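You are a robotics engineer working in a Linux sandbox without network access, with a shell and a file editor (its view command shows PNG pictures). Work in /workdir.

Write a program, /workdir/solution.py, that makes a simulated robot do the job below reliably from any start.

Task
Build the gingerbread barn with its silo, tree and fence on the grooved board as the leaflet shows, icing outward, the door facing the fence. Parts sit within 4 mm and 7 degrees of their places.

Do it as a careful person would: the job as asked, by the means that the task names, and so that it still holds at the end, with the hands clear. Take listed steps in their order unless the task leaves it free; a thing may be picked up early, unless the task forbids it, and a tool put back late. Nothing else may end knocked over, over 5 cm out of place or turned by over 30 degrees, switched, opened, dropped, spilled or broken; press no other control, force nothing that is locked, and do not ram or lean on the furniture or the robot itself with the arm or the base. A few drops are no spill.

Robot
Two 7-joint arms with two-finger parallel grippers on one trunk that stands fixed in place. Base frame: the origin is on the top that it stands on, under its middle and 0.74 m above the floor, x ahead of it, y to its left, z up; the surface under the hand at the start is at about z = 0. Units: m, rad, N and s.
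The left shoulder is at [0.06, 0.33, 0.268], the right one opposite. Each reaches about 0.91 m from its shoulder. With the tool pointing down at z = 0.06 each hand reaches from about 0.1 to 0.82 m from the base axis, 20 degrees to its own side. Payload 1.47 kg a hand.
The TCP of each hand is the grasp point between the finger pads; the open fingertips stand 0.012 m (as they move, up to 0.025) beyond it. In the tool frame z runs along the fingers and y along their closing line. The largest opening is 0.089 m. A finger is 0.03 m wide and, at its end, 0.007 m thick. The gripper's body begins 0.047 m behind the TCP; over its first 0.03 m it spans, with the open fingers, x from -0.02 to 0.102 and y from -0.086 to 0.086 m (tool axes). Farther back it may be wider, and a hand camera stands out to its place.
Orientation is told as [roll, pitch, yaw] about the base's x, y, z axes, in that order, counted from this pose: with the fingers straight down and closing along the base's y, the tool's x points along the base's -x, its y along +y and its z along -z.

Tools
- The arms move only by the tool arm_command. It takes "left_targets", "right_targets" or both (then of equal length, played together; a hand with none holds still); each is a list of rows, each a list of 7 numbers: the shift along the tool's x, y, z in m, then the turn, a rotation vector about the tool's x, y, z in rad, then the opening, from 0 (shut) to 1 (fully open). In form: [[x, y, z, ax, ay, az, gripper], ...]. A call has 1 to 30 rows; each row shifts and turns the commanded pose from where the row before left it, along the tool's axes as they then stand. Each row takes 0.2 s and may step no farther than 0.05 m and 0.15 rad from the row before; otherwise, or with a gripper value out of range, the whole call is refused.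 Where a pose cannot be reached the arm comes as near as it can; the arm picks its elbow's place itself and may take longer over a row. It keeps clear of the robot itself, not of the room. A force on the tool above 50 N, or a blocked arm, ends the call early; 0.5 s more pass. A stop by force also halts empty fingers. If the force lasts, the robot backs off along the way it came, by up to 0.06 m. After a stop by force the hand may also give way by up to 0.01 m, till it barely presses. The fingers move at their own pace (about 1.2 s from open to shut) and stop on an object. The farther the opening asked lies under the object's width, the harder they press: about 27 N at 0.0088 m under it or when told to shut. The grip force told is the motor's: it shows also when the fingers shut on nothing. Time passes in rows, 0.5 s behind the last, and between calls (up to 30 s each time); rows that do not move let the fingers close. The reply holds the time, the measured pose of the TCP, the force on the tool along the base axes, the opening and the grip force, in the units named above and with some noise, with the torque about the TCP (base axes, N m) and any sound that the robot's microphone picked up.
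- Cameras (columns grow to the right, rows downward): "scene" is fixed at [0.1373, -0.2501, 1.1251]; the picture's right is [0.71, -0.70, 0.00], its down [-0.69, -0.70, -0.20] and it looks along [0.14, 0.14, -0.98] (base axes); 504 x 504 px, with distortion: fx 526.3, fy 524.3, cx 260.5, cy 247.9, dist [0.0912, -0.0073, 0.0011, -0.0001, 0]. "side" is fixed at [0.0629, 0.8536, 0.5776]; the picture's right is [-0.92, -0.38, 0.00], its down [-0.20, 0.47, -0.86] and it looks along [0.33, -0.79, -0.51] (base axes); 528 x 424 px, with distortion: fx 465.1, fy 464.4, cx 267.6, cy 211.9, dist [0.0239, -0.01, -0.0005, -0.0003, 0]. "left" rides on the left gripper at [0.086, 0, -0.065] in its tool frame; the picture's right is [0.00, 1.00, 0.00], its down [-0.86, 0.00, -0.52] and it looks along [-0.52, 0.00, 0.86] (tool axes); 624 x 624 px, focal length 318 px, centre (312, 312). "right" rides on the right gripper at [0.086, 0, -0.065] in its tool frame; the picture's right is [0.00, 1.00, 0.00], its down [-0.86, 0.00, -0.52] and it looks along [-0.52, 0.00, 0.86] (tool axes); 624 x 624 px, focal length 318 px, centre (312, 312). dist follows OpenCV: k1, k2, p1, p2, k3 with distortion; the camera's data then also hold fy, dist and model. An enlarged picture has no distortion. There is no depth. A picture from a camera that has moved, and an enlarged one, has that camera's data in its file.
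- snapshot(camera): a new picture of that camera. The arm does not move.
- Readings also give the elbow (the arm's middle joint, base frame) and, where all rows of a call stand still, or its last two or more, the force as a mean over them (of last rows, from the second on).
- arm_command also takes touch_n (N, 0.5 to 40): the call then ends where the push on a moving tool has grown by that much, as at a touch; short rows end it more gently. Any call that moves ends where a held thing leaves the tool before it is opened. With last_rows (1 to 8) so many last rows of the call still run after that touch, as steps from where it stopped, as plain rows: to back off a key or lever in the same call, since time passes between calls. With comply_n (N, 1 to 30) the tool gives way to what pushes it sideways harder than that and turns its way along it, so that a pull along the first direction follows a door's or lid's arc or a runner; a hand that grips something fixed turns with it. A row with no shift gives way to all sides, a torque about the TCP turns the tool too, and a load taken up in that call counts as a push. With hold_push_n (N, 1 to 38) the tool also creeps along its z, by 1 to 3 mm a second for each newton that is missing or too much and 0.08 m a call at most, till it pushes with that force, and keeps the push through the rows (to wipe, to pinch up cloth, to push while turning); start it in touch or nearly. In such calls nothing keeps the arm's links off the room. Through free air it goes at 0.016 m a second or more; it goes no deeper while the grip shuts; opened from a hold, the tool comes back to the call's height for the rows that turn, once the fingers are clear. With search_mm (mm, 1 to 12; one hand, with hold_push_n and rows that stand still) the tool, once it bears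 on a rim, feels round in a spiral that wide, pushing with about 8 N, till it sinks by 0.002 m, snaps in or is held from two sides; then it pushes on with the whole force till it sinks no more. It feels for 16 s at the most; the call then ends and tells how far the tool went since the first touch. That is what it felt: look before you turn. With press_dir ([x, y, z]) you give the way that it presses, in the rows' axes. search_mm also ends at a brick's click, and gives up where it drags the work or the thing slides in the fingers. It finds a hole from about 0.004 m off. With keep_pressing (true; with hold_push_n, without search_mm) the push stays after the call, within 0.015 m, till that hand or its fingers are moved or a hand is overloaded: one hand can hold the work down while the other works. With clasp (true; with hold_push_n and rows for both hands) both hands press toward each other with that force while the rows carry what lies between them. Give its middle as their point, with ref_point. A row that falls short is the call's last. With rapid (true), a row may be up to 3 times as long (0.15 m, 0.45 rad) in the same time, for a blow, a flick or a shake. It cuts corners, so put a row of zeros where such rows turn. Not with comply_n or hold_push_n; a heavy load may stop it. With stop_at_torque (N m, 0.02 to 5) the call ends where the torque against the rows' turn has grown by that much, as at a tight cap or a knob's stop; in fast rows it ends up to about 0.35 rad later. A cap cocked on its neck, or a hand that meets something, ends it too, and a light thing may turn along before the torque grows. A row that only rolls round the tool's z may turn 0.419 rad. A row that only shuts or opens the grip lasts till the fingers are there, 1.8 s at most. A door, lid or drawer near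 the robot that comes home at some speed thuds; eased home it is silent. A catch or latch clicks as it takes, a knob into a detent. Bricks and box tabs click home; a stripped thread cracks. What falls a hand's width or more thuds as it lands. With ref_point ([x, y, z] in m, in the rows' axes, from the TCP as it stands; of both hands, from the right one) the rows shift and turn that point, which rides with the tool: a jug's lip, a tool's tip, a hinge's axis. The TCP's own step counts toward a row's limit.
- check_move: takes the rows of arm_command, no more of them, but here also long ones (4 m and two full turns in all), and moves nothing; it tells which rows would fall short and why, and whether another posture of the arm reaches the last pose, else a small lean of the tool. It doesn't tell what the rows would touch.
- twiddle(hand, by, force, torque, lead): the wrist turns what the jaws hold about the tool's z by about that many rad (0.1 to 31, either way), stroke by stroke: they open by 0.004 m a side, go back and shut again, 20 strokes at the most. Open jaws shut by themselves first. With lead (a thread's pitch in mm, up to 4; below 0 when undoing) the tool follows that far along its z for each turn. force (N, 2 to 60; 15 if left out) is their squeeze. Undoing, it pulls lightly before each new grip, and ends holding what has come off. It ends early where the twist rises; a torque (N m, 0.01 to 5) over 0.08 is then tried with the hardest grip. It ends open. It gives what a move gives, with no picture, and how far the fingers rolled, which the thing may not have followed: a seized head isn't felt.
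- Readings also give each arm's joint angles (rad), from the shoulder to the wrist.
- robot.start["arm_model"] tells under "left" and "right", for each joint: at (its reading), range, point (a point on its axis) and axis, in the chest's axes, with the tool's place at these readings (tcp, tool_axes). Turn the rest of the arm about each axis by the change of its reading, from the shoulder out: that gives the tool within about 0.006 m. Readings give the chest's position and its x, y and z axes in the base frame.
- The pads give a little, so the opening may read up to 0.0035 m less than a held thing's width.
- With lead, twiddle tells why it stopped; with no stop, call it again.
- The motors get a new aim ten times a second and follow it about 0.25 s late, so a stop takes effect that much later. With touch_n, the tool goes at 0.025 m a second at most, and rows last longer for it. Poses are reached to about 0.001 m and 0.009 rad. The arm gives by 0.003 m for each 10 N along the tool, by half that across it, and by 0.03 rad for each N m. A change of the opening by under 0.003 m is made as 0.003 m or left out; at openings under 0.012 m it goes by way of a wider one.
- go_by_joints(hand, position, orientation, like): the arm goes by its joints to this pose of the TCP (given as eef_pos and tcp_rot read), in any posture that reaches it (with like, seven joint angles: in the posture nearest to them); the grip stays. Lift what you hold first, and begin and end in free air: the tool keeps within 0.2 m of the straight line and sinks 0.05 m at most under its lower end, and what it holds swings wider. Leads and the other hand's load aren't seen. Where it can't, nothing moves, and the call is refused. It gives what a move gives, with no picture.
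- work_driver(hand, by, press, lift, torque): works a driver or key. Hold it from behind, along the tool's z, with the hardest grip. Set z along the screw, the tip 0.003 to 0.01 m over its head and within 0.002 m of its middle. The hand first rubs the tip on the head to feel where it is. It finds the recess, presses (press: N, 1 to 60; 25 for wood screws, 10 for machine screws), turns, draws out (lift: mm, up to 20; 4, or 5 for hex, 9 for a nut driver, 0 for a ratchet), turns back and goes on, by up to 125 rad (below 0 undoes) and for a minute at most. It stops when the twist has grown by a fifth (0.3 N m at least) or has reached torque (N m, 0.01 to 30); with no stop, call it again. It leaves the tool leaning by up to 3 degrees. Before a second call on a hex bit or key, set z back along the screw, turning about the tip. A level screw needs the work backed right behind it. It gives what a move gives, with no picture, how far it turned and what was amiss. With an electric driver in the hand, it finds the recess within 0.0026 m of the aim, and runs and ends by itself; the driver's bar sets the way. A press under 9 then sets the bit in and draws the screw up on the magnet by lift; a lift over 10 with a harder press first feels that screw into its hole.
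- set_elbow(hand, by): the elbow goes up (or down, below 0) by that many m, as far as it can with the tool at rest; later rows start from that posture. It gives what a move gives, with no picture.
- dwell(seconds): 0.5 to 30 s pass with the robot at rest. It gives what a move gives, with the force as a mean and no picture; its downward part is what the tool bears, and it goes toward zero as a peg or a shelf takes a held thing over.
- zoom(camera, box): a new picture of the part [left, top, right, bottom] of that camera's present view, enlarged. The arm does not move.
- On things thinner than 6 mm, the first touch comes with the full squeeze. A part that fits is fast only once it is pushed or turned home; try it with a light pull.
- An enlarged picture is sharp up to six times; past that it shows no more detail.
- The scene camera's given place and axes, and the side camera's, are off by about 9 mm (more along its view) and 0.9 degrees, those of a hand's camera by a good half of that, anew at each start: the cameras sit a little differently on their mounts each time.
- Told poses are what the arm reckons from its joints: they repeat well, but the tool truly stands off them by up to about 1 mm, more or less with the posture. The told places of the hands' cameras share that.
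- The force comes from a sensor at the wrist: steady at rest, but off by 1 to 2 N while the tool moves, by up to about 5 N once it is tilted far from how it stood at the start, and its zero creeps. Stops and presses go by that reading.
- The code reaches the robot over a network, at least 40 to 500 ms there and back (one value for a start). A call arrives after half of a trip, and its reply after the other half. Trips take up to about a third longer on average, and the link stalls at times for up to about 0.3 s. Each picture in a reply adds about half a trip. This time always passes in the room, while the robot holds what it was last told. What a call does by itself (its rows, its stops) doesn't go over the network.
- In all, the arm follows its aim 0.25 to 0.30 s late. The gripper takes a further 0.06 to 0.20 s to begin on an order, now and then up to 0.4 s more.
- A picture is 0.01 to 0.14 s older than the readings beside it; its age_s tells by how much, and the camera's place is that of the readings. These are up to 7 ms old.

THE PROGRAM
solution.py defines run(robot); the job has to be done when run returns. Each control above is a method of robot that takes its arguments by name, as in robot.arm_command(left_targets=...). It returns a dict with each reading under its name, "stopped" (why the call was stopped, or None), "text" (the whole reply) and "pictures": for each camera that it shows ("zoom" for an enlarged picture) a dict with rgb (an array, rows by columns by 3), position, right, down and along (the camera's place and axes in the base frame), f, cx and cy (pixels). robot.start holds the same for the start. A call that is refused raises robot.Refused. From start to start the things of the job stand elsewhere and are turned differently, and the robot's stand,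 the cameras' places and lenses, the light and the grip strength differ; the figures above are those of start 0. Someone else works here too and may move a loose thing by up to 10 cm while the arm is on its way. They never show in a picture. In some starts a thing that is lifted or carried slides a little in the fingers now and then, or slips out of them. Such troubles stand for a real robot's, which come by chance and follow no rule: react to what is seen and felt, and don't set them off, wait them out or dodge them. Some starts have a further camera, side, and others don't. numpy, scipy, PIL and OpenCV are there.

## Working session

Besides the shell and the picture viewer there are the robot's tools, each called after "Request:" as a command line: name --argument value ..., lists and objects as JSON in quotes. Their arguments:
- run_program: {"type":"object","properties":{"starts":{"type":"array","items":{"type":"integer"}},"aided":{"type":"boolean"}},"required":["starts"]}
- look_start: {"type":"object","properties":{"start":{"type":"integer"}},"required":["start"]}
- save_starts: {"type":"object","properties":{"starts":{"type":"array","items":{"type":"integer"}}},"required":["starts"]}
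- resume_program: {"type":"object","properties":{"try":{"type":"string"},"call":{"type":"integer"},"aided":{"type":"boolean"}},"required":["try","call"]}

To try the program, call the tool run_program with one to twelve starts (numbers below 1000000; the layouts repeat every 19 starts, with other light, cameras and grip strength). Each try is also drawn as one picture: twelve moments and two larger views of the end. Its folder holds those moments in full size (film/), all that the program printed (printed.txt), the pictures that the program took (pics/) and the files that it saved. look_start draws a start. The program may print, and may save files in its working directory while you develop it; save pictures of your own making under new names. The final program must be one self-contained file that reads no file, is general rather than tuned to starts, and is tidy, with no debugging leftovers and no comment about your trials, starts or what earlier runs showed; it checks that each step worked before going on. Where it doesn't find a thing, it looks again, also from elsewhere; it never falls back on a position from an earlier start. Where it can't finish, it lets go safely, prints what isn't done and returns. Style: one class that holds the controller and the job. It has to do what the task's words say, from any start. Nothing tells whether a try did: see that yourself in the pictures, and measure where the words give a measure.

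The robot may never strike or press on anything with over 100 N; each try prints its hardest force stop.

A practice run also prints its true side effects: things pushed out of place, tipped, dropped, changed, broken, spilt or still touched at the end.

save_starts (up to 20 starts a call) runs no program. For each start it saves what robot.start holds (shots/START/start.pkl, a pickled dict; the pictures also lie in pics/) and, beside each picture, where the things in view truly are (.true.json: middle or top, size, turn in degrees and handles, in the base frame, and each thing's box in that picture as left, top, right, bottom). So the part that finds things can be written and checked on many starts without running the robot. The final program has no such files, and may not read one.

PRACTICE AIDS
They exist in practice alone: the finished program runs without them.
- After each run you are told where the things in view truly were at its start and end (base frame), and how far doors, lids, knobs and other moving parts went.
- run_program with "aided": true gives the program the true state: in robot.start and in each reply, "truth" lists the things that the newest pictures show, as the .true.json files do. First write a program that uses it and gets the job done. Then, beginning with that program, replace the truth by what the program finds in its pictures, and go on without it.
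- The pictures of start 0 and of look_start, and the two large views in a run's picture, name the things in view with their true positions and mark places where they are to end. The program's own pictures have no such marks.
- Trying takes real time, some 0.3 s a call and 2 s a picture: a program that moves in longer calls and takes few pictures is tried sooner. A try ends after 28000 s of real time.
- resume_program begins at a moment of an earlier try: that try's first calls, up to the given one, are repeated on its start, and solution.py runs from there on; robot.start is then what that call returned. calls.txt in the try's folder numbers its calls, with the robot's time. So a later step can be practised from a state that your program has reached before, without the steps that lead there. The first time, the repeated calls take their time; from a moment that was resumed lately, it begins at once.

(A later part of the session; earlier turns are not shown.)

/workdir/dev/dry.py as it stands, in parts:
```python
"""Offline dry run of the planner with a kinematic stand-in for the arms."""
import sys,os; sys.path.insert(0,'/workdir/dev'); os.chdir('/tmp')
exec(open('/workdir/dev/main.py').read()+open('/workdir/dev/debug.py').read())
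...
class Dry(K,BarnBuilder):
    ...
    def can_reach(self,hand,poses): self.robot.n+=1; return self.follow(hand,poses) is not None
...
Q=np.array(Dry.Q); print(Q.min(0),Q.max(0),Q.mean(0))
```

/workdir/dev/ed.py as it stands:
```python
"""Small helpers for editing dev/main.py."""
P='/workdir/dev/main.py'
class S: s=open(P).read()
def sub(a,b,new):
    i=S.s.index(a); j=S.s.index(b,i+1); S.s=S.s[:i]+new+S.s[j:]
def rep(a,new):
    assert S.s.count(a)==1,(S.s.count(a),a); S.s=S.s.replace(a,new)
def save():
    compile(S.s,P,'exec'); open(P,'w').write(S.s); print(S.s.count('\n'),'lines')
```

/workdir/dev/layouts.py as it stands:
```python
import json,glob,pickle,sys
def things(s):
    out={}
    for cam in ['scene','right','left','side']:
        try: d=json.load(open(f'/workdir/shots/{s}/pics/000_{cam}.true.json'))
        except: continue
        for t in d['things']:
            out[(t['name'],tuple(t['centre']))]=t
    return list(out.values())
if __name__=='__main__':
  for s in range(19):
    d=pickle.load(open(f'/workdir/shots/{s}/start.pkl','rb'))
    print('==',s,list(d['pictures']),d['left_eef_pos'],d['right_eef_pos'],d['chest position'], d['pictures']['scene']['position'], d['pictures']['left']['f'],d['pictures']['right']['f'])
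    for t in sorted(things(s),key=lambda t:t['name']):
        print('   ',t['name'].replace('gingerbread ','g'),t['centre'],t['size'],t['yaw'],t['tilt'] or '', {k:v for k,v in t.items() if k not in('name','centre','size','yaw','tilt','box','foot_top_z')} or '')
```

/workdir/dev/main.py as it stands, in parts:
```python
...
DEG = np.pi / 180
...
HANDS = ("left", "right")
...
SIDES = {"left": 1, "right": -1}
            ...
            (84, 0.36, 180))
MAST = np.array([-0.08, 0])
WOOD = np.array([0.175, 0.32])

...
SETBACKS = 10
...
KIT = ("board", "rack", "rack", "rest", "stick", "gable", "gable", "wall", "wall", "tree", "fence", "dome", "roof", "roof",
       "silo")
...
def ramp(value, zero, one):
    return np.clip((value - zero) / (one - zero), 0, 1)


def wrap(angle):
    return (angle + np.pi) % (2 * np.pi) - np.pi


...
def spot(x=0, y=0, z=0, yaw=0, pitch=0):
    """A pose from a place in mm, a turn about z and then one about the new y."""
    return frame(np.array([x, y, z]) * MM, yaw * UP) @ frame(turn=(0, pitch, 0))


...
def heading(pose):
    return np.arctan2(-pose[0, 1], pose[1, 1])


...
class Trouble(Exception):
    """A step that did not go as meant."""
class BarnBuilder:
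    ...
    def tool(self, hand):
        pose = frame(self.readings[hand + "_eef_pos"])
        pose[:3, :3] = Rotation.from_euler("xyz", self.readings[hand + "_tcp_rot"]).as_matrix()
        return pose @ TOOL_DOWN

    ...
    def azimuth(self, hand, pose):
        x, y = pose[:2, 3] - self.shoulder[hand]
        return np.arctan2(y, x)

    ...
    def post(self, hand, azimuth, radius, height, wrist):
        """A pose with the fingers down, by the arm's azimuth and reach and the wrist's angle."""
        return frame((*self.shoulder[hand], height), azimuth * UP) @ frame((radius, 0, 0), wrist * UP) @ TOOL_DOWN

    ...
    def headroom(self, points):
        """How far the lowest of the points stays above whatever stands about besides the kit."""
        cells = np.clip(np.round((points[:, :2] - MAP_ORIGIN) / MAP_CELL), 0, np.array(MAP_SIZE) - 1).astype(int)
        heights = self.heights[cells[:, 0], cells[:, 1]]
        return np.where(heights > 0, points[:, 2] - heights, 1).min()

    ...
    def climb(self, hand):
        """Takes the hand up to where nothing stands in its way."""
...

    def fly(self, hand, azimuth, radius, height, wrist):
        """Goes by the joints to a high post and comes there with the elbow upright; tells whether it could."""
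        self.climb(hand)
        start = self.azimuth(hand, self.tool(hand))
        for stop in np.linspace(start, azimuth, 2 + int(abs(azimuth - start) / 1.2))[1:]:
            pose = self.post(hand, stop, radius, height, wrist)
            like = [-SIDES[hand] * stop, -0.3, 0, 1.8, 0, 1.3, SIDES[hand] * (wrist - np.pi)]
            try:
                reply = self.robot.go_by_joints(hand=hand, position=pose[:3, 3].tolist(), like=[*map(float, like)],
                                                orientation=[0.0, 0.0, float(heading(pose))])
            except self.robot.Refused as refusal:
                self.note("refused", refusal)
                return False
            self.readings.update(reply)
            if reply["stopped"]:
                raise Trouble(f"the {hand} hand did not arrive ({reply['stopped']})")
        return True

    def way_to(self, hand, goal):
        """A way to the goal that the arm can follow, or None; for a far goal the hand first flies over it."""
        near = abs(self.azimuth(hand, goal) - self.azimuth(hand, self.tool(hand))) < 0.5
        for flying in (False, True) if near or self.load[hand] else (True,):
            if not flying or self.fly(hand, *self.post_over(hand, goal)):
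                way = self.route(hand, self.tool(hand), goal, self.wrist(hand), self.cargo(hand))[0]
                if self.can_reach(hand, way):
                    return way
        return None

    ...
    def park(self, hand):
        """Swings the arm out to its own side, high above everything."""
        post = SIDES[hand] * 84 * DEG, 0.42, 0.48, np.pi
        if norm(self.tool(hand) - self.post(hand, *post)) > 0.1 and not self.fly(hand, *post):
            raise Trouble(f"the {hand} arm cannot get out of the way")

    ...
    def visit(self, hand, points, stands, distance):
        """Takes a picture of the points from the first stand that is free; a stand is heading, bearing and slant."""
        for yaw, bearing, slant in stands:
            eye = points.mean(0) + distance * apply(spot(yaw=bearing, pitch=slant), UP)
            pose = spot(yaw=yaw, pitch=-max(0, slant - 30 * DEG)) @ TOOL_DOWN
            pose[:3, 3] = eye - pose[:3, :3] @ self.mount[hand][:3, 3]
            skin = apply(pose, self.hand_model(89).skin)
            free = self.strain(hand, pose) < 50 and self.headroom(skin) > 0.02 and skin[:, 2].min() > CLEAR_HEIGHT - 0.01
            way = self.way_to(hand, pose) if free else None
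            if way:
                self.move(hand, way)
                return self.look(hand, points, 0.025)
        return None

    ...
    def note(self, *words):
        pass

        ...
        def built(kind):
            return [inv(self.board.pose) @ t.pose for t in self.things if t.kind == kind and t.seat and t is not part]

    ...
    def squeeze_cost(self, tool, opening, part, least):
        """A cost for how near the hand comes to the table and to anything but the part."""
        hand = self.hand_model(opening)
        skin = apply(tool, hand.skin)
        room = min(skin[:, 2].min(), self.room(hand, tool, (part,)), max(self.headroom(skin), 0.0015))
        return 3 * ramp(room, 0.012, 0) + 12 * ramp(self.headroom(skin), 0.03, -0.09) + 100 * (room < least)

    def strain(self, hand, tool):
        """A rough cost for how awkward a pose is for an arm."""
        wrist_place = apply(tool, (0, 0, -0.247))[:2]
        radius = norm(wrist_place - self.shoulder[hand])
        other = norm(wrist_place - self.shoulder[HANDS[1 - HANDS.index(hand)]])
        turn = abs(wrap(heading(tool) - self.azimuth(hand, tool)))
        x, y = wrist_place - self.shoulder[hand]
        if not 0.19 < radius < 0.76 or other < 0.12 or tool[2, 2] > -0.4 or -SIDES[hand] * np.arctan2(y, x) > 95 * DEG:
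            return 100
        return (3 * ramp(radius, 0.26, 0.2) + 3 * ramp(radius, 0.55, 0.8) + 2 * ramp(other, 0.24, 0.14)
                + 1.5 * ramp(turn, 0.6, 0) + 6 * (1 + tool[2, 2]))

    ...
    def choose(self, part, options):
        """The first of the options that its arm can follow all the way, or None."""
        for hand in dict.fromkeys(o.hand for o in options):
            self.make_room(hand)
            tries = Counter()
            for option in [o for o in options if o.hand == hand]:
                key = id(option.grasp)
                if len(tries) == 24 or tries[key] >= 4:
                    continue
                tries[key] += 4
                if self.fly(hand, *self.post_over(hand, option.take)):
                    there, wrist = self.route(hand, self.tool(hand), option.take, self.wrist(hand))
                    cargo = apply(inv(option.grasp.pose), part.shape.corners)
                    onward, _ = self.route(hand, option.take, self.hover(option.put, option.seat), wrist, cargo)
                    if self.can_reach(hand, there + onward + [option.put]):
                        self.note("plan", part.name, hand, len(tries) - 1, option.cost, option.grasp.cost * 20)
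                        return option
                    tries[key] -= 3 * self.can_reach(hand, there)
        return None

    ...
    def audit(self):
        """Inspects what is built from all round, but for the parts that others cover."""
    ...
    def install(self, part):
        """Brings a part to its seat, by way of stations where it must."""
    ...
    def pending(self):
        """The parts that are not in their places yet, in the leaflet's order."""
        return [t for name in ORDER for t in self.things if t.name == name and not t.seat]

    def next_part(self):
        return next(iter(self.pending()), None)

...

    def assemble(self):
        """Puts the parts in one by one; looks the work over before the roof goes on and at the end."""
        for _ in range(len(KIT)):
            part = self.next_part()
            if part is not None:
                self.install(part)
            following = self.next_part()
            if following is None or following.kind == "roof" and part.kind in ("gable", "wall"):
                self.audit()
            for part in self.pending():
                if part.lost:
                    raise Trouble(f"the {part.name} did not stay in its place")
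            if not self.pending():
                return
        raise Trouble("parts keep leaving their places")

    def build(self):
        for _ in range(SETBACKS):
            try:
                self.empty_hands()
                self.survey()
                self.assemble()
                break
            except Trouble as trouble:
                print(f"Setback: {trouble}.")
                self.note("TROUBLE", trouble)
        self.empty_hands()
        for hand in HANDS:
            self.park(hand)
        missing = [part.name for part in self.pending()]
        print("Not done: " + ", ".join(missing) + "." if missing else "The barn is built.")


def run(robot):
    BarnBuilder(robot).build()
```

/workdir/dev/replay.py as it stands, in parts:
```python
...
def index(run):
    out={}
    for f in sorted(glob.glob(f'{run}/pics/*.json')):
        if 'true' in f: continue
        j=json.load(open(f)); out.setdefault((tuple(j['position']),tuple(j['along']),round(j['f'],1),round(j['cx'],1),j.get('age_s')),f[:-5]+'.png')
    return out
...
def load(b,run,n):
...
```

```bash
cd /workdir && cp dev/main.py dev/main_ctx_prev.py && cat > /tmp/e1.py <<'EOF'
import sys; sys.path.insert(0,'/workdir/dev')
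from ed import *
rep('''        """A cost for how near the hand comes to the table and to anything but the part."""''',
    '''        """A cost for how near the hand comes to the table, to the arms' columns and to anything but the part."""''')
rep('''        return 3 * ramp(room, 0.012, 0) + 12 * ramp(self.headroom(skin), 0.03, -0.09) + 100 * (room < least)
''','''        column = min(norm(skin[:, :2] - base, axis=1).min() for base in self.shoulder.values())
        return (3 * ramp(room, 0.012, 0) + 12 * ramp(self.headroom(skin), 0.03, -0.09) + 3 * ramp(column, 0.1, 0.07)
                + 100 * (room < least or column < 0.07))
''')
sub('''    def assemble(self):''','''def run(robot):''','''    def assemble(self):
        """Puts the parts in one by one; looks the work over before the roof goes on and at the end."""
        for _ in range(len(KIT)):
            part = self.next_part()
            if part is not None:
                self.install(part)
            following = self.next_part()
            if following is None or following.kind == "roof" and part.kind in ("gable", "wall"):
                self.audit()
            for part in self.pending():
                if part.lost:
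                    raise Trouble(f"the {part.name} did not stay in its place")
            if not self.pending():
                return
        raise Trouble("parts keep leaving their places")

    def attempt(self, *steps):
        """Does the steps in turn; tells whether all of them went well, and prints why not."""
        try:
            for step in steps:
                step()
        except (Trouble, self.robot.Refused, ValueError) as trouble:
            print(f"Setback: {trouble}.")
            self.note("TROUBLE", trouble)
            return False
        return True

    def build(self):
        done = any(self.attempt(self.empty_hands, self.survey, self.assemble) for _ in range(SETBACKS))
        any(self.attempt(self.empty_hands) for _ in range(2))
        for hand in HANDS:
            self.attempt(lambda: self.park(hand))
        missing = ", ".join(part.name for part in self.pending()) or "the last look at the work"
        print("The barn is built." if done else f"Not done: {missing}.")


''')
save()
EOF
python3 /tmp/e1.py && cat dev/dry.py && time python3 dev/dry.py 2>&1 | tail -60
```

```text
1489 lines
"""Offline dry run of the planner with a kinematic stand-in for the arms."""
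import sys,os; sys.path.insert(0,'/workdir/dev'); os.chdir('/tmp')
exec(open('/workdir/dev/main.py').read()+open('/workdir/dev/debug.py').read())
exec("class K:\n"+open('/workdir/dev/kin2.txt').read())
from layouts import things
class Fake:
    Refused=KeyError
    def __init__(s,n): s.start=pickle.load(open(f'/workdir/shots/{n}/start.pkl','rb')); s.n=0
class Dry(K,BarnBuilder):
    out=[]
    def note(self,*w):
        if w[0]=='plan': self.out.append(f"{w[1][:4]}:{w[2][0]}{w[3] or ''}/{w[4]:.1f}"+(f"@{w[5]:.0f}" if w[5] else ''))
    def follow(self,hand,poses):
        q=np.array(self.readings[hand+'_joint angles']); last=self.tool(hand)
        for row in self.rows(hand,poses,0.08,0.4):
            last=last@frame(row[:3],row[3:6])
            q=q*[1,1,0.8,1,1,1,1]
            q=self.joints_for(hand,last,q)
            if q is None: self.why='ik'; return None
            skin=apply(last,self.hand_model(30).skin[::4])
            for c,r in [(b,0.065) for b in self.shoulder.values()]+[(np.array([-0.03,0]),0.05)]:
                if ((norm(skin[:,:2]-c,axis=1)<r)&(skin[:,2]<0.4)).any(): self.why='base'; return None
        return q
    def can_reach(self,hand,poses): self.robot.n+=1; return self.follow(hand,poses) is not None
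    def move(self,hand,poses,*a,**k):
        q=self.follow(hand,poses)
        if q is None: raise Trouble('move '+self.why)
        self.readings[hand+'_joint angles']=q; self.readings[hand+'_eef_pos']=poses[-1][:3,3]
        self.readings[hand+'_tcp_rot']=Rotation.from_matrix((poses[-1]@inv(TOOL_DOWN))[:3,:3]).as_euler('xyz')
    def fly(self,hand,az,r,h,w):
        self.climb(hand)
        p=self.post(hand,az,r,h,w); q=self.joints_for(hand,p,np.array([-SIDES[hand]*az,-0.3,0,1.8,0,1.3,SIDES[hand]*(w-np.pi)]))
        if q is None: self.out.append('nofly'); return False
        self.Q.append(q)
        self.readings[hand+'_joint angles']=q; self.readings[hand+'_eef_pos']=p[:3,3]; self.readings[hand+'_tcp_rot']=[0,0,heading(p)]
        return True
    Q=[]
    def look(self,hand,*a): self.looks+=1; return 1
    def adjust_mount(self,hand,views): self.out.append(f"cal{len(views)}")
    def pick(self,hand,part,grasp):
        self.travel(hand,part.pose@grasp.pose@spot(z=-80)); self.move(hand,[part.pose@grasp.pose]); part.held=inv(grasp.pose); part.pose=part.base=None; self.load[hand]=part; part.grasp=grasp
        self.move(hand,[frame(0.02*UP)@self.tool(hand)])
    def place(self,hand,seat):
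        part=self.load[hand]; g=self.where(seat)@inv(part.held); self.travel(hand,self.hover(g,seat)); self.move(hand,[g])
        part.pose,part.base=self.where(seat),seat.base; part.seat=seat if seat.base is self.board else None; return True
    def set_opening(self,*a): pass
    def inspect(self,*a): return True
    def refine(self,*a): return True
for n in map(int,sys.argv[1:]) if sys.argv[1:] else range(19):
    b=Dry(Fake(n)); b.out=[]; b.looks=0; t0=time.time()
    from_truth(b,things(n))
    for t in b.things: t.read=True
    try:
        for h in HANDS: b.climb(h)
        for h in HANDS: b.calibrate(h)
        for name in ORDER:
            for part in [t for t in b.things if t.name==name]: b.install(part)
    except Trouble as e: b.out.append('!!'+str(e)+' '+'>'.join(f.name+str(f.lineno) for f in traceback.extract_tb(e.__traceback__)[1:]))
    print(n,' '.join(b.out),f"({b.robot.n} checks, {time.time()-t0:.0f}s)",flush=True)

Q=np.array(Dry.Q); print(Q.min(0),Q.max(0),Q.mean(0))
0 cal6 cal6 wind:r/0.4 door:l/0.1 wall:l/0.3 wall:l/1.3@20 roof:r/3.3@28 roof:r/3.4@15 stic:l/2.9 silo:r/0.0 dome:r/2.3 fenc:l/4.0@12 tree:l/2.4 (64 checks, 5s)
1 cal6 cal6 wind:r/0.5 door:l/0.3 wall:l/0.6 wall:r/2.0@20 roof:l/2.7@15 roof:r/4.6@28 stic:l/4.0 silo:r/2.0@15 dome:r/5.3@28 fenc:l/3.9@12 tree:r/3.0 (62 checks, 5s)
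2 cal6 cal6 wind:l/10.1@50 door:l/2.7 wall:l/2.9 wall:r/6.0@40 roof:r/2.1 roof:r/4.4@28 stic:l/7.2 !!no hand can take the silo to its place install1335>plan1092 (82 checks, 8s)
3 cal6 cal6 wind:r/0.2 door:l/1.4 wall:r/3.1 wall:l/1.4@20 roof:l/2.4@15 roof:l/3.3@28 stic:l/3.0 silo:r/0.0 dome:r/2.3 fenc:l/7.2@25 tree:r/2.3 (63 checks, 5s)
4 cal6 cal6 wind:r/0.3 door:l/0.3 wall:l/0.6 wall:r/1.5@20 roof:l/2.1 roof:l/3.7@15 stic:l/3.0 silo:l/1.7@15 dome:l/4.4@15 fenc:l/3.1 tree:l/2.0 (61 checks, 5s)
5 cal6 cal6 wind:l/0.4 door:l/0.1 wall:l/0.3 wall:l/1.2@20 roof:l/2.4@15 roof:l/2.8@15 stic:l/3.0 silo:r/1.2@15 dome:r/2.2 fenc:l/3.4 tree:r/2.0 (63 checks, 5s)
6 cal6 cal6 wind:r/0.1 door:l/0.4 wall:l4/5.2@40 wall:r/1.4@20 roof:l/2.1 roof:r/5.0@28 stic:l/2.9 silo:r/1.5@15 dome:r/3.8@15 fenc:l/5.6@25 tree:r/2.4 (71 checks, 5s)
7 cal6 cal6 wind:r/0.1 door:l/1.9@20 wall:r/2.5 wall:r/1.3@20 roof:l/2.2 roof:r/3.5@28 stic:l/3.1 silo:l/1.9 dome:r/2.2 fenc:r/9.0@12 tree:r/2.2 (65 checks, 5s)
8 cal6 cal6 wind:l/0.3 door:l/0.4 wall:l/1.8 wall:r/1.4@20 roof:l/2.2 roof:r/5.5@28 stic:l/3.0 silo:l/1.1 dome:l/2.2 fenc:l/5.3@12 tree:l/2.1 (62 checks, 5s)
9 cal6 cal6 wind:r/0.6 door:l/2.6 wall:r/3.5 wall:l/1.4@20 roof:l/2.1 roof:r2/3.3@28 stic:l/3.2 silo:r/0.5 dome:r/2.7 fenc:l/9.6@25 tree:l/2.1 (67 checks, 6s)
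10 cal6 cal6 wind:l/0.4 door:r/0.3 wall:r/1.1 wall:l/1.3@20 roof:l/2.2 roof:r/2.1 stic:l/3.0 silo:r/0.0 dome:r/2.2 fenc:r/3.8 tree:l/1.9 (62 checks, 5s)
11 cal6 cal6 wind:l/0.5 door:l/3.5@20 wall:l/3.6 !!move ik install1336>pick41>move27 (31 checks, 1s)
12 cal6 cal6 wind:l/0.3 door:l/0.1 wall:l/0.3 wall:l/1.1@20 roof:r/2.3 roof:l/3.4 stic:l/3.1 silo:r/0.2 dome:l/2.2 fenc:l/4.1 tree:r/2.0 (66 checks, 5s)
13 cal6 cal6 wind:l/0.1 door:l/0.6 wall:l/3.2 wall:l/1.3@20 roof:l/2.4@15 roof:l/2.6@15 stic:l/3.0 silo:r/0.0 dome:l/2.2 fenc:l/6.3@25 tree:r/3.1 (69 checks, 5s)
14 cal6 cal6 wind:r/0.2 door:l/0.2 wall:l/3.2 !!move ik install1336>pick41>move27 (29 checks, 1s)
15 cal6 cal6 wind:l/0.4 door:l/0.5 wall:l/0.3 wall:l/1.2@20 roof:l/2.1 roof:r1/2.1 stic:l/2.9 silo:r/0.0 dome:l/2.2 fenc:l/5.7 tree:r/1.9 (65 checks, 5s)
16 cal6 cal6 wind:r/0.1 door:l/0.2 wall:l/0.2 wall:r/1.4@20 roof:l/2.3@15 roof:r/2.4@15 stic:l/3.0 silo:r/1.2@15 dome:r/2.3 fenc:l/3.2 tree:l/2.1 (65 checks, 5s)
17 cal6 cal6 wind:r/0.8 door:l/0.3 wall:r/1.9 wall:l/1.4@20 roof:l/2.2 roof:r3/3.7@28 stic:l/3.4 silo:r/0.0 dome:r/2.3 fenc:r/5.6@12 tree:r/2.1 (72 checks, 5s)
18 cal6 cal6 wind:l/0.5 door:l/0.1 wall:l/0.3 wall:r/1.2@20 roof:l1/7.6@28 roof:r/2.2 stic:l/2.9 silo:l/0.0 dome:l/2.6 fenc:l/4.7 tree:r/1.9 (64 checks, 6s)
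[-2.88 -0.53 -0.    1.38 -0.    1.67 -2.69] [ 1.58 -0.04  0.    1.95  0.    1.83  2.78] [-0.16 -0.23 -0.    1.64  0.    1.73  0.08]
real	1m39.439s
user	2m0.255s
sys	0m0.276s
```

```bash
cd /workdir && cat dev/layouts.py | head -30; cat dev/kin2.txt; python3 - <<'EOF'
import sys; sys.path.insert(0,'dev')
from layouts import things
import pickle, numpy as np
for t in things(2): print(t['name'], np.round(t['centre'],3), t['yaw'])
s=pickle.load(open('shots/2/start.pkl','rb'))
print(s['arm_model']['right'])
print(s['chest position'])
EOF
ls shots/2 shots/2/pics
```

```text
import json,glob,pickle,sys
def things(s):
    out={}
    for cam in ['scene','right','left','side']:
        try: d=json.load(open(f'/workdir/shots/{s}/pics/000_{cam}.true.json'))
        except: continue
        for t in d['things']:
            out[(t['name'],tuple(t['centre']))]=t
    return list(out.values())
if __name__=='__main__':
  for s in range(19):
    d=pickle.load(open(f'/workdir/shots/{s}/start.pkl','rb'))
    print('==',s,list(d['pictures']),d['left_eef_pos'],d['right_eef_pos'],d['chest position'], d['pictures']['scene']['position'], d['pictures']['left']['f'],d['pictures']['right']['f'])
    for t in sorted(things(s),key=lambda t:t['name']):
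        print('   ',t['name'].replace('gingerbread ','g'),t['centre'],t['size'],t['yaw'],t['tilt'] or '', {k:v for k,v in t.items() if k not in('name','centre','size','yaw','tilt','box','foot_top_z')} or '')
    def linkage(self, hand, angles):
        """The tool's pose at these joint angles, with a point on each joint's axis and the axes."""
        model = self.robot.start["arm_model"][hand]
        pose, points, axes = frame(self.robot.start["chest position"]), [], []
        for point, axis, turn in zip(np.array(model["point"]), np.array(model["axis"]), angles - model["at"]):
            points.append(apply(pose, point))
            axes.append(pose[:3, :3] @ axis)
            link = frame(turn=turn * axis)
            link[:3, 3] = point - link[:3, :3] @ point
            pose = pose @ link
        tool = frame(model["tcp"])
        tool[:3, :3] = np.transpose(model["tool_axes"])
        return pose @ tool, np.array(points), np.array(axes)

    def joints_for(self, hand, pose, angles):
        """Joint angles near the given ones that reach the pose well inside their ranges, or None."""
        low, high = np.transpose(self.robot.start["arm_model"][hand]["range"]) + [[0.06], [-0.06]]
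        for _ in range(40):
            tool, points, axes = self.linkage(hand, angles)
            miss = np.r_[pose[:3, 3] - tool[:3, 3], 0.3 * turn_of(pose @ inv(tool))]
            if norm(miss) < 0.001:
                return angles
            levers = np.c_[np.cross(axes, tool[:3, 3] - points), 0.3 * axes].T
            for _ in range(2):
                step = levers.T @ np.linalg.solve(levers @ levers.T + 5e-4 * np.eye(6), miss)
                levers = levers * ~((angles <= low) & (step < 0) | (angles >= high) & (step > 0))
            angles = np.clip(angles + step / max(1, 2 * np.abs(step).max()), low, high)
        return None

grooved cake board [ 0.228 -0.262  0.01 ] 92.0
door gable [ 0.35  -0.072  0.055] -87.0
window gable [ 0.275 -0.496  0.055] -79.0
gingerbread wall [ 0.298 -0.075  0.034] -87.0
gingerbread roof [0.428 0.073 0.012] -89.0
gingerbread wall [ 0.224 -0.506  0.034] -79.0
gingerbread roof [-0.007 -0.501  0.012] -162.0
peppermint stick [0.241 0.062 0.02 ] -177.0
gingerbread silo [-0.036 -0.274  0.043] -50.0
candy dome [ 0.231 -0.684  0.015] 15.0
gingerbread tree [ 0.172 -0.516  0.044] -79.0
gingerbread fence [ 0.246 -0.077  0.025] -87.0
gingerbread leaflet [ 0.508 -0.23   0.133] -91.0
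biscuit rest [ 0.298 -0.075  0.009] -87.0
candy rest [0.241 0.062 0.01 ] -87.0
biscuit rest [ 0.224 -0.506  0.009] -79.0
{'at': [-1.5331, -0.26302, -0.01326, 2.1382, -0.00454, 1.26641, 1.59733], 'range': [[-3.05433, 3.05433], [-2.02458, 2.05949], [-3.05433, 3.05433], [-0.05236, 3.15905], [-3.05433, 3.05433], [-1.65806, 3.10669], [-3.05433, 3.05433]], 'point': [[0.06, -0.33, 0.0], [0.06, -0.33, 0.0], [0.0571, -0.2539, 0.283], [0.0583, -0.3046, 0.2966], [0.0672, -0.6544, 0.2679], [0.0672, -0.6544, 0.2679], [0.0691, -0.7304, 0.1709]], 'axis': [[0.0, 0.0, 1.0], [0.9993, 0.0377, 0.0], [-0.0098, 0.2598, 0.9656], [0.9997, 0.0249, 0.0034], [0.0248, -0.9537, -0.2997], [0.9997, 0.0263, -0.0009], [-0.0009, 0.0, -1.0]], 'slides': [False, False, False, False, False, False, False], 'tcp': [0.0689, -0.7304, 0.0211], 'tool_axes': [[-1.0, 0.0003, 0.0009], [0.0003, 1.0, 0.0], [-0.0009, 0.0, -1.0]]}
[-0.0001, 0.0001, 0.268]
shots/2:
pics
start.pkl

shots/2/pics:
000_left.json
000_left.png
000_left.true.json
000_right.json
000_right.png
000_right.true.json
000_scene.json
000_scene.png
000_scene.true.json
000_side.json
000_side.png
000_side.true.json
```

```bash
cd /workdir; ls runs | tail -15
```

```text
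031_start7
032_start7
033_start0
033_start11
033_start13
033_start17
033_start2
033_start9
034_start0
034_start1
034_start2
034_start4
035_start2
036_start4
037_start2
```

```bash
cd /workdir && python3 - <<'EOF'
from PIL import Image
a=Image.open('shots/2/pics/000_scene.png').convert('RGB').resize((900,900)); b=Image.open('shots/2/pics/000_side.png').convert('RGB').resize((1120,900))
m=Image.new('RGB',(2020,900)); m.paste(a,(0,0)); m.paste(b,(900,0)); m.save('/tmp/m.png')
EOF
```

```text
(no output)
```

View /tmp/m.png

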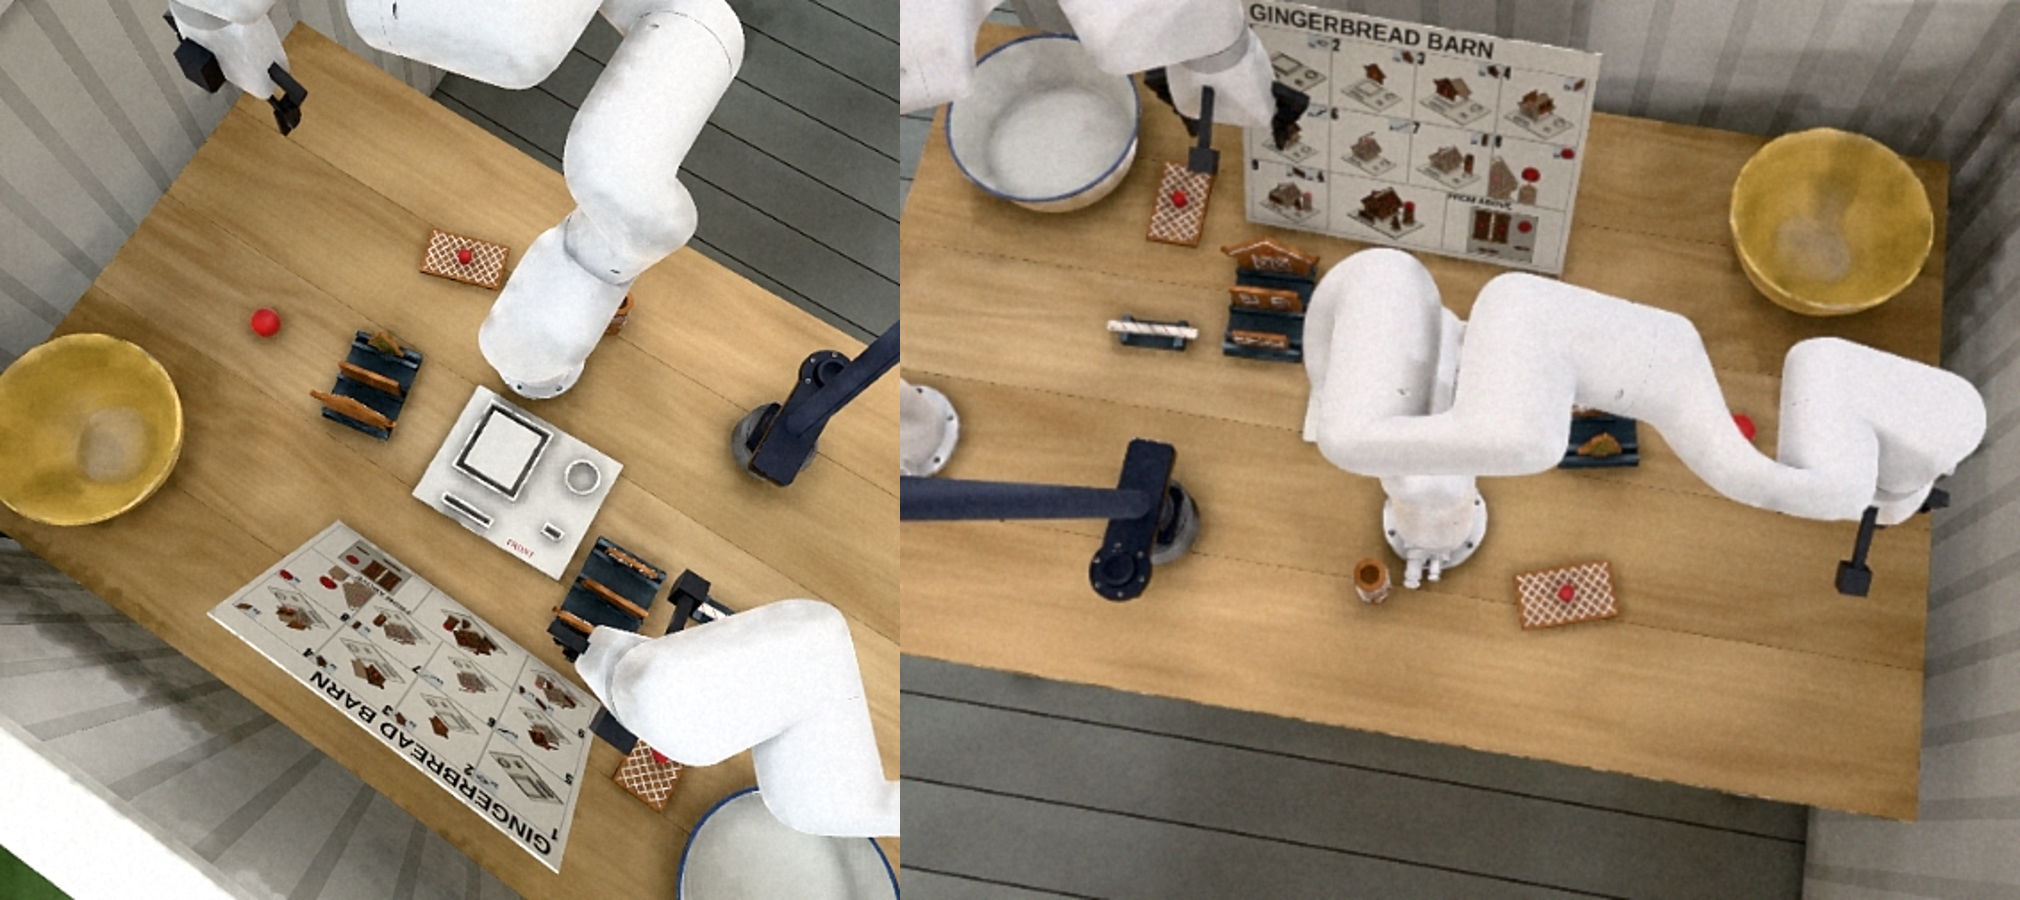

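```bash
cd /workdir && cat > /tmp/e1.py <<'EOF'
import sys; sys.path.insert(0,'/workdir/dev')
from ed import *
rep('''MAST = np.array([-0.08, 0])
''','''MAST, MAST_BEARING = np.array([-0.08, 0]), 113 * DEG
''')
sub('''    def fly(self, hand''','''    def way_to(''','''    def past_mast(self, hand, azimuth):
        """How far an arm at this azimuth has swung inward beyond the mast."""
        return -SIDES[hand] * azimuth - MAST_BEARING

    def fly(self, hand, azimuth, radius, height, wrist):
        """Goes by the joints to a high post, with the hand tucked in where it passes the mast; tells whether it could."""
        self.climb(hand)
        start = self.azimuth(hand, self.tool(hand))
        legs = [(azimuth, radius, wrist)]
        if self.past_mast(hand, start) * self.past_mast(hand, azimuth) < 0:
            gate, aside = -SIDES[hand] * MAST_BEARING, 0.6 * np.sign(azimuth - start)
            legs[:0] = [(gate + turn, 0.225, wrap(np.sign(np.pi - wrist)) % (2 * np.pi)) for turn in (-aside, aside)]
        for end, reach, twist in legs:
            for stop in np.linspace(start, end, 2 + int(abs(end - start) / 1.2))[1:]:
                if not self.go_by_joints(hand, stop, reach, height, twist):
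                    return False
            start = end
        return True

    def go_by_joints(self, hand, azimuth, radius, height, wrist):
        """Comes to a post with the elbow upright; tells whether it could."""
        pose = self.post(hand, azimuth, radius, height, wrist)
        like = [-SIDES[hand] * azimuth, -0.3, 0, 1.8, 0, 1.3, SIDES[hand] * (wrist - np.pi)]
        try:
            reply = self.robot.go_by_joints(hand=hand, position=pose[:3, 3].tolist(), like=[*map(float, like)],
                                            orientation=[0.0, 0.0, float(heading(pose))])
        except self.robot.Refused as refusal:
            self.note("refused", refusal)
            return False
        self.readings.update(reply)
        if reply["stopped"]:
            raise Trouble(f"the {hand} hand did not arrive ({reply['stopped']})")
        return True

''')
rep('''wrap(np.sign(np.pi - wrist)) % (2 * np.pi))''','''1 if wrist < np.pi else 2 * np.pi - 1)''')
rep('''        x, y = wrist_place - self.shoulder[hand]
        if not 0.19 < radius < 0.76 or other < 0.12 or tool[2, 2] > -0.4 or -SIDES[hand] * np.arctan2(y, x) > 95 * DEG:
            return 100
''','''        past = self.past_mast(hand, self.azimuth(hand, tool @ spot(z=-247))) / DEG
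        if not 0.19 < radius < 0.76 or other < 0.12 or tool[2, 2] > -0.4 or -18 < past < 25 or past > 55:
            return 100
''')
rep('''                + 1.5 * ramp(turn, 0.6, 0) + 6 * (1 + tool[2, 2]))''','''                + 1.5 * ramp(turn, 0.6, 0) + 6 * (1 + tool[2, 2]) + 10 * (past > 0))''')
rep('''                    if self.can_reach(hand, there + onward + [option.put]):
''','''                    behind = self.past_mast(hand, self.azimuth(hand, option.take)) > 0
                    if self.can_reach(hand, there if behind else there + onward + [option.put]):
''')
rep('''        near = abs(self.azimuth(hand, goal) - self.azimuth(hand, self.tool(hand))) < 0.5
        for flying in (False, True) if near or self.load[hand] else (True,):
''','''        start, end = self.azimuth(hand, self.tool(hand)), self.azimuth(hand, goal)
        direct = abs(end - start) < 0.5 or self.load[hand] and self.past_mast(hand, start) < 0
        for flying in (False, True) if direct else (True,):
''')
rep('''            free = self.strain(hand, pose) < 50 and''','''            free = self.strain(hand, pose) < 10 and''')
save()
EOF
python3 /tmp/e1.py && python3 - <<'EOF'
s=open('/workdir/dev/dry.py').read()
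i=s.index("    def fly(self"); j=s.index("    Q=[]")
s=s[:i]+'''    def go_by_joints(self,hand,az,r,h,w):
        p=self.post(hand,az,r,h,w); q=self.joints_for(hand,p,np.array([-SIDES[hand]*az,-0.3,0,1.8,0,1.3,SIDES[hand]*(w-np.pi)]))
        if q is None: self.out.append('nofly'); return False
        self.Q.append(q)
        self.readings[hand+'_joint angles']=q; self.readings[hand+'_eef_pos']=p[:3,3]; self.readings[hand+'_tcp_rot']=[0,0,heading(p)]
        return True
'''+s[j:]
s=s.replace("if q is None: raise Trouble('move '+self.why)","if q is None: raise Trouble('move '+self.why+str(np.array(self.readings[hand+'_joint angles']))+hand+str(poses[-1][:3,2:].T))")
open('/workdir/dev/dry.py','w').write(s)
EOF
python3 dev/dry.py 2 11 14
```

```text
1507 lines
2 cal6 cal6 wind:l/10.1@50 door:l/2.7 wall:l/2.9 wall:r/6.0@40 roof:r/2.1 roof:r/4.4@28 stic:l/7.2 silo:r/9.3@45 !!the right hand finds no way install1355>place43>travel460 (54 checks, 3s)
11 cal6 cal6 wind:l/0.5 door:l/3.5@20 wall:l/3.6 !!move ik[-0.38 -1.   -0.    3.05 -0.    1.09 -2.05]left[[ 0.    0.   -1.  ]
 [ 0.24  0.4   0.05]] install1354>pick40>move27 (31 checks, 1s)
14 cal6 cal6 wind:r/0.2 door:l/0.2 wall:l/3.2 !!move ik[-0.35 -0.94  0.    3.03  0.    1.05  1.46]left[[ 0.    0.   -1.  ]
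 [ 0.25  0.4   0.05]] install1354>pick40>move27 (29 checks, 1s)
[-2.88 -0.53 -0.    1.38 -0.    1.67 -2.29] [ 1.5  -0.04  0.    1.95  0.    1.83  2.66] [-0.2  -0.24 -0.    1.64 -0.    1.74 -0.13]
```

```bash
cd /workdir && cat > /tmp/e1.py <<'EOF'
import sys; sys.path.insert(0,'/workdir/dev')
from ed import *
rep('''if not 0.19 < radius < 0.76 or''','''if not 0.205 < radius < 0.76 or''')
rep('''(3 * ramp(radius, 0.26, 0.2) +''','''(4 * ramp(radius, 0.26, 0.2) +''')
save()
EOF
python3 /tmp/e1.py; sed -e 's/self.robot.n+=1; return self.follow(hand,poses) is not None/self.robot.n+=1; r=self.follow(hand,poses) is not None; r or print(hand,self.why,np.array(self.readings[hand+"_joint angles"]),poses[-1][:3,2:].T.ravel(),self.at[:3,2:].T.ravel()); return r/' -e 's/            q=q\*\[1,1,0.8,1,1,1,1\]/            q=q*[1,1,0.8,1,1,1,1]; self.at=last/' dev/dry.py > /tmp/dry2.py; python3 /tmp/dry2.py 2 11 14
```

```text
1507 lines
left ik [ 1.2   0.13 -0.04  1.75  0.01  1.26  1.26] [ 0.    0.   -1.    0.35 -0.32  0.23] [ 0.   -0.   -1.    0.34 -0.3   0.24]
left ik [ 1.16 -0.04 -0.    1.5  -0.    1.68  2.31] [ 0.    0.   -1.    0.35 -0.32  0.23] [-0.    0.   -1.    0.29 -0.2   0.43]
right base [ 1.5  -0.53 -0.    1.95 -0.    1.73 -0.63] [ 0.37 -0.6  -0.71  0.17 -0.18  0.11] [ 0.34 -0.55 -0.76  0.11 -0.05  0.33]
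2 cal6 cal6 wind:l/10.1@50 door:l/2.7 wall:l/2.9 wall:r/6.5@40 roof:r/2.1 roof:r/4.6@28 stic:l/7.2 silo:r/9.6@45 !!the right hand finds no way install1355>place43>travel460 (54 checks, 3s)
right base [ 1.45 -0.04  0.    1.5  -0.    1.68  0.58] [ 0.    0.   -1.    0.13  0.23  0.23] [ 0.   -0.   -1.    0.13  0.23  0.23]
right ik [ 1.32 -0.04 -0.    1.5  -0.    1.68 -0.14] [ 0.    0.   -1.    0.26  0.15  0.06] [ 0.   -0.   -1.    0.21  0.25  0.43]
right ik [ 1.32 -0.04 -0.    1.5  -0.    1.68 -0.14] [ 0.    0.   -1.    0.24  0.4   0.05] [ 0.   -0.   -1.    0.21  0.25  0.43]
right ik [ 1.32 -0.04 -0.    1.5  -0.    1.68 -0.14] [ 0.    0.   -1.    0.26  0.15  0.06] [ 0.   -0.   -1.    0.21  0.25  0.43]
right ik [ 1.32 -0.04 -0.    1.5  -0.    1.68 -0.14] [ 0.    0.   -1.    0.24  0.4   0.06] [ 0.   -0.   -1.    0.21  0.25  0.43]
right ik [ 1.32 -0.04  0.    1.5  -0.    1.68  2.94] [ 0.    0.   -1.    0.26  0.15  0.06] [-0.   -0.   -1.    0.21  0.25  0.43]
right ik [ 1.32 -0.04  0.    1.5  -0.    1.68  2.94] [ 0.    0.   -1.    0.24  0.4   0.05] [-0.   -0.   -1.    0.21  0.25  0.43]
right ik [ 1.32 -0.04  0.    1.5  -0.    1.68  2.94] [ 0.    0.   -1.    0.26  0.15  0.06] [-0.   -0.   -1.    0.21  0.25  0.43]
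right ik [ 1.32 -0.04  0.    1.5  -0.    1.68  2.94] [ 0.    0.   -1.    0.24  0.4   0.06] [-0.   -0.   -1.    0.21  0.25  0.43]
right ik [ 0.1  -0.53 -0.    1.95  0.    1.73 -2.62] [-0.19 -0.29 -0.94  0.25  0.24  0.11] [-0.19 -0.29 -0.94  0.24  0.25  0.2 ]
right ik [ 0.1  -0.53  0.    1.95  0.    1.73  0.52] [-0.19 -0.29 -0.94  0.25  0.24  0.11] [-0.19 -0.29 -0.94  0.24  0.25  0.2 ]
right ik [ 1.33 -0.04  0.    1.5  -0.    1.68  1.44] [ 0.21  0.03 -0.98  0.16  0.18  0.05] [-0.1   0.01 -0.99  0.19  0.26  0.43]
right ik [ 1.33 -0.04  0.    1.5  -0.    1.68  1.44] [-0.21  0.02 -0.98  0.19  0.41  0.04] [-0.1   0.01 -0.99  0.19  0.26  0.43]
right ik [ 1.39 -0.04  0.    1.5  -0.    1.68  1.5 ] [ 0.    0.   -1.    0.16  0.18  0.04] [ 0.    0.   -1.    0.17  0.26  0.43]
right ik [ 1.39 -0.04  0.    1.5  -0.    1.68  1.5 ] [ 0.    0.   -1.    0.19  0.41  0.04] [ 0.    0.   -1.    0.17  0.26  0.43]
right ik [ 1.39 -0.04 -0.    1.5  -0.    1.68 -1.64] [ 0.    0.   -1.    0.16  0.18  0.04] [ 0.    0.   -1.    0.17  0.26  0.43]
right ik [ 1.39 -0.04 -0.    1.5  -0.    1.68 -1.64] [ 0.    0.   -1.    0.19  0.41  0.04] [ 0.    0.   -1.    0.17  0.26  0.43]
right ik [ 1.33 -0.04 -0.    1.5  -0.    1.68 -1.7 ] [ 0.21  0.03 -0.98  0.16  0.18  0.05] [-0.1   0.01 -0.99  0.19  0.26  0.43]
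right ik [ 1.33 -0.04 -0.    1.5  -0.    1.68 -1.7 ] [-0.21  0.02 -0.98  0.19  0.41  0.04] [-0.1   0.01 -0.99  0.19  0.26  0.43]
11 cal6 cal6 wind:l/0.5 door:r/3.6@20 wall:r4/7.4@40 wall:r/2.3@20 roof:l/2.2 roof:r2/5.4@28 stic:l/4.4 silo:l/0.0 dome:l/2.2 fenc:l/13.7@25 fenc:r/4.1 tree:l/2.0 (88 checks, 6s)
right ik [ 1.31 -0.04 -0.    1.5   0.    1.68 -0.5 ] [ 0.    0.   -1.    0.24  0.17  0.06] [ 0.   -0.   -1.    0.21  0.25  0.43]
right ik [ 1.31 -0.04 -0.    1.5   0.    1.68 -0.5 ] [ 0.    0.   -1.    0.25  0.4   0.05] [ 0.   -0.   -1.    0.21  0.25  0.43]
right ik [ 1.31 -0.04  0.    1.5   0.    1.68  2.64] [ 0.    0.   -1.    0.32  0.15  0.06] [-0.   -0.   -1.    0.21  0.25  0.43]
right ik [ 1.31 -0.04  0.    1.5   0.    1.68  2.64] [ 0.    0.   -1.    0.25  0.4   0.05] [-0.   -0.   -1.    0.21  0.25  0.43]
right ik [ 1.31 -0.04 -0.    1.5   0.    1.68 -0.5 ] [ 0.    0.   -1.    0.24  0.17  0.06] [ 0.   -0.   -1.    0.21  0.25  0.43]
right ik [ 1.31 -0.04 -0.    1.5   0.    1.68 -0.5 ] [ 0.    0.   -1.    0.25  0.4   0.06] [ 0.   -0.   -1.    0.21  0.25  0.43]
right ik [ 1.31 -0.04  0.    1.5   0.    1.68  2.64] [ 0.    0.   -1.    0.32  0.15  0.06] [-0.   -0.   -1.    0.21  0.25  0.43]
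right ik [ 1.31 -0.04  0.    1.5   0.    1.68  2.64] [ 0.    0.   -1.    0.25  0.4   0.06] [-0.   -0.   -1.    0.21  0.25  0.43]
14 cal6 cal6 wind:r/0.2 door:l/0.3 wall:r4/6.4@40 wall:l/1.4@20 roof:l/2.4@15 roof:r/5.3@28 stic:l/3.0 silo:r/0.9 dome:r/3.2 fenc:l/6.0@25 tree:r/5.4 (70 checks, 5s)
[-2.88 -0.53 -0.    1.38 -0.    1.67 -2.62] [ 1.5  -0.04  0.    1.95  0.    1.83  2.94] [-0.12 -0.2  -0.    1.59  0.    1.75 -0.02]
```

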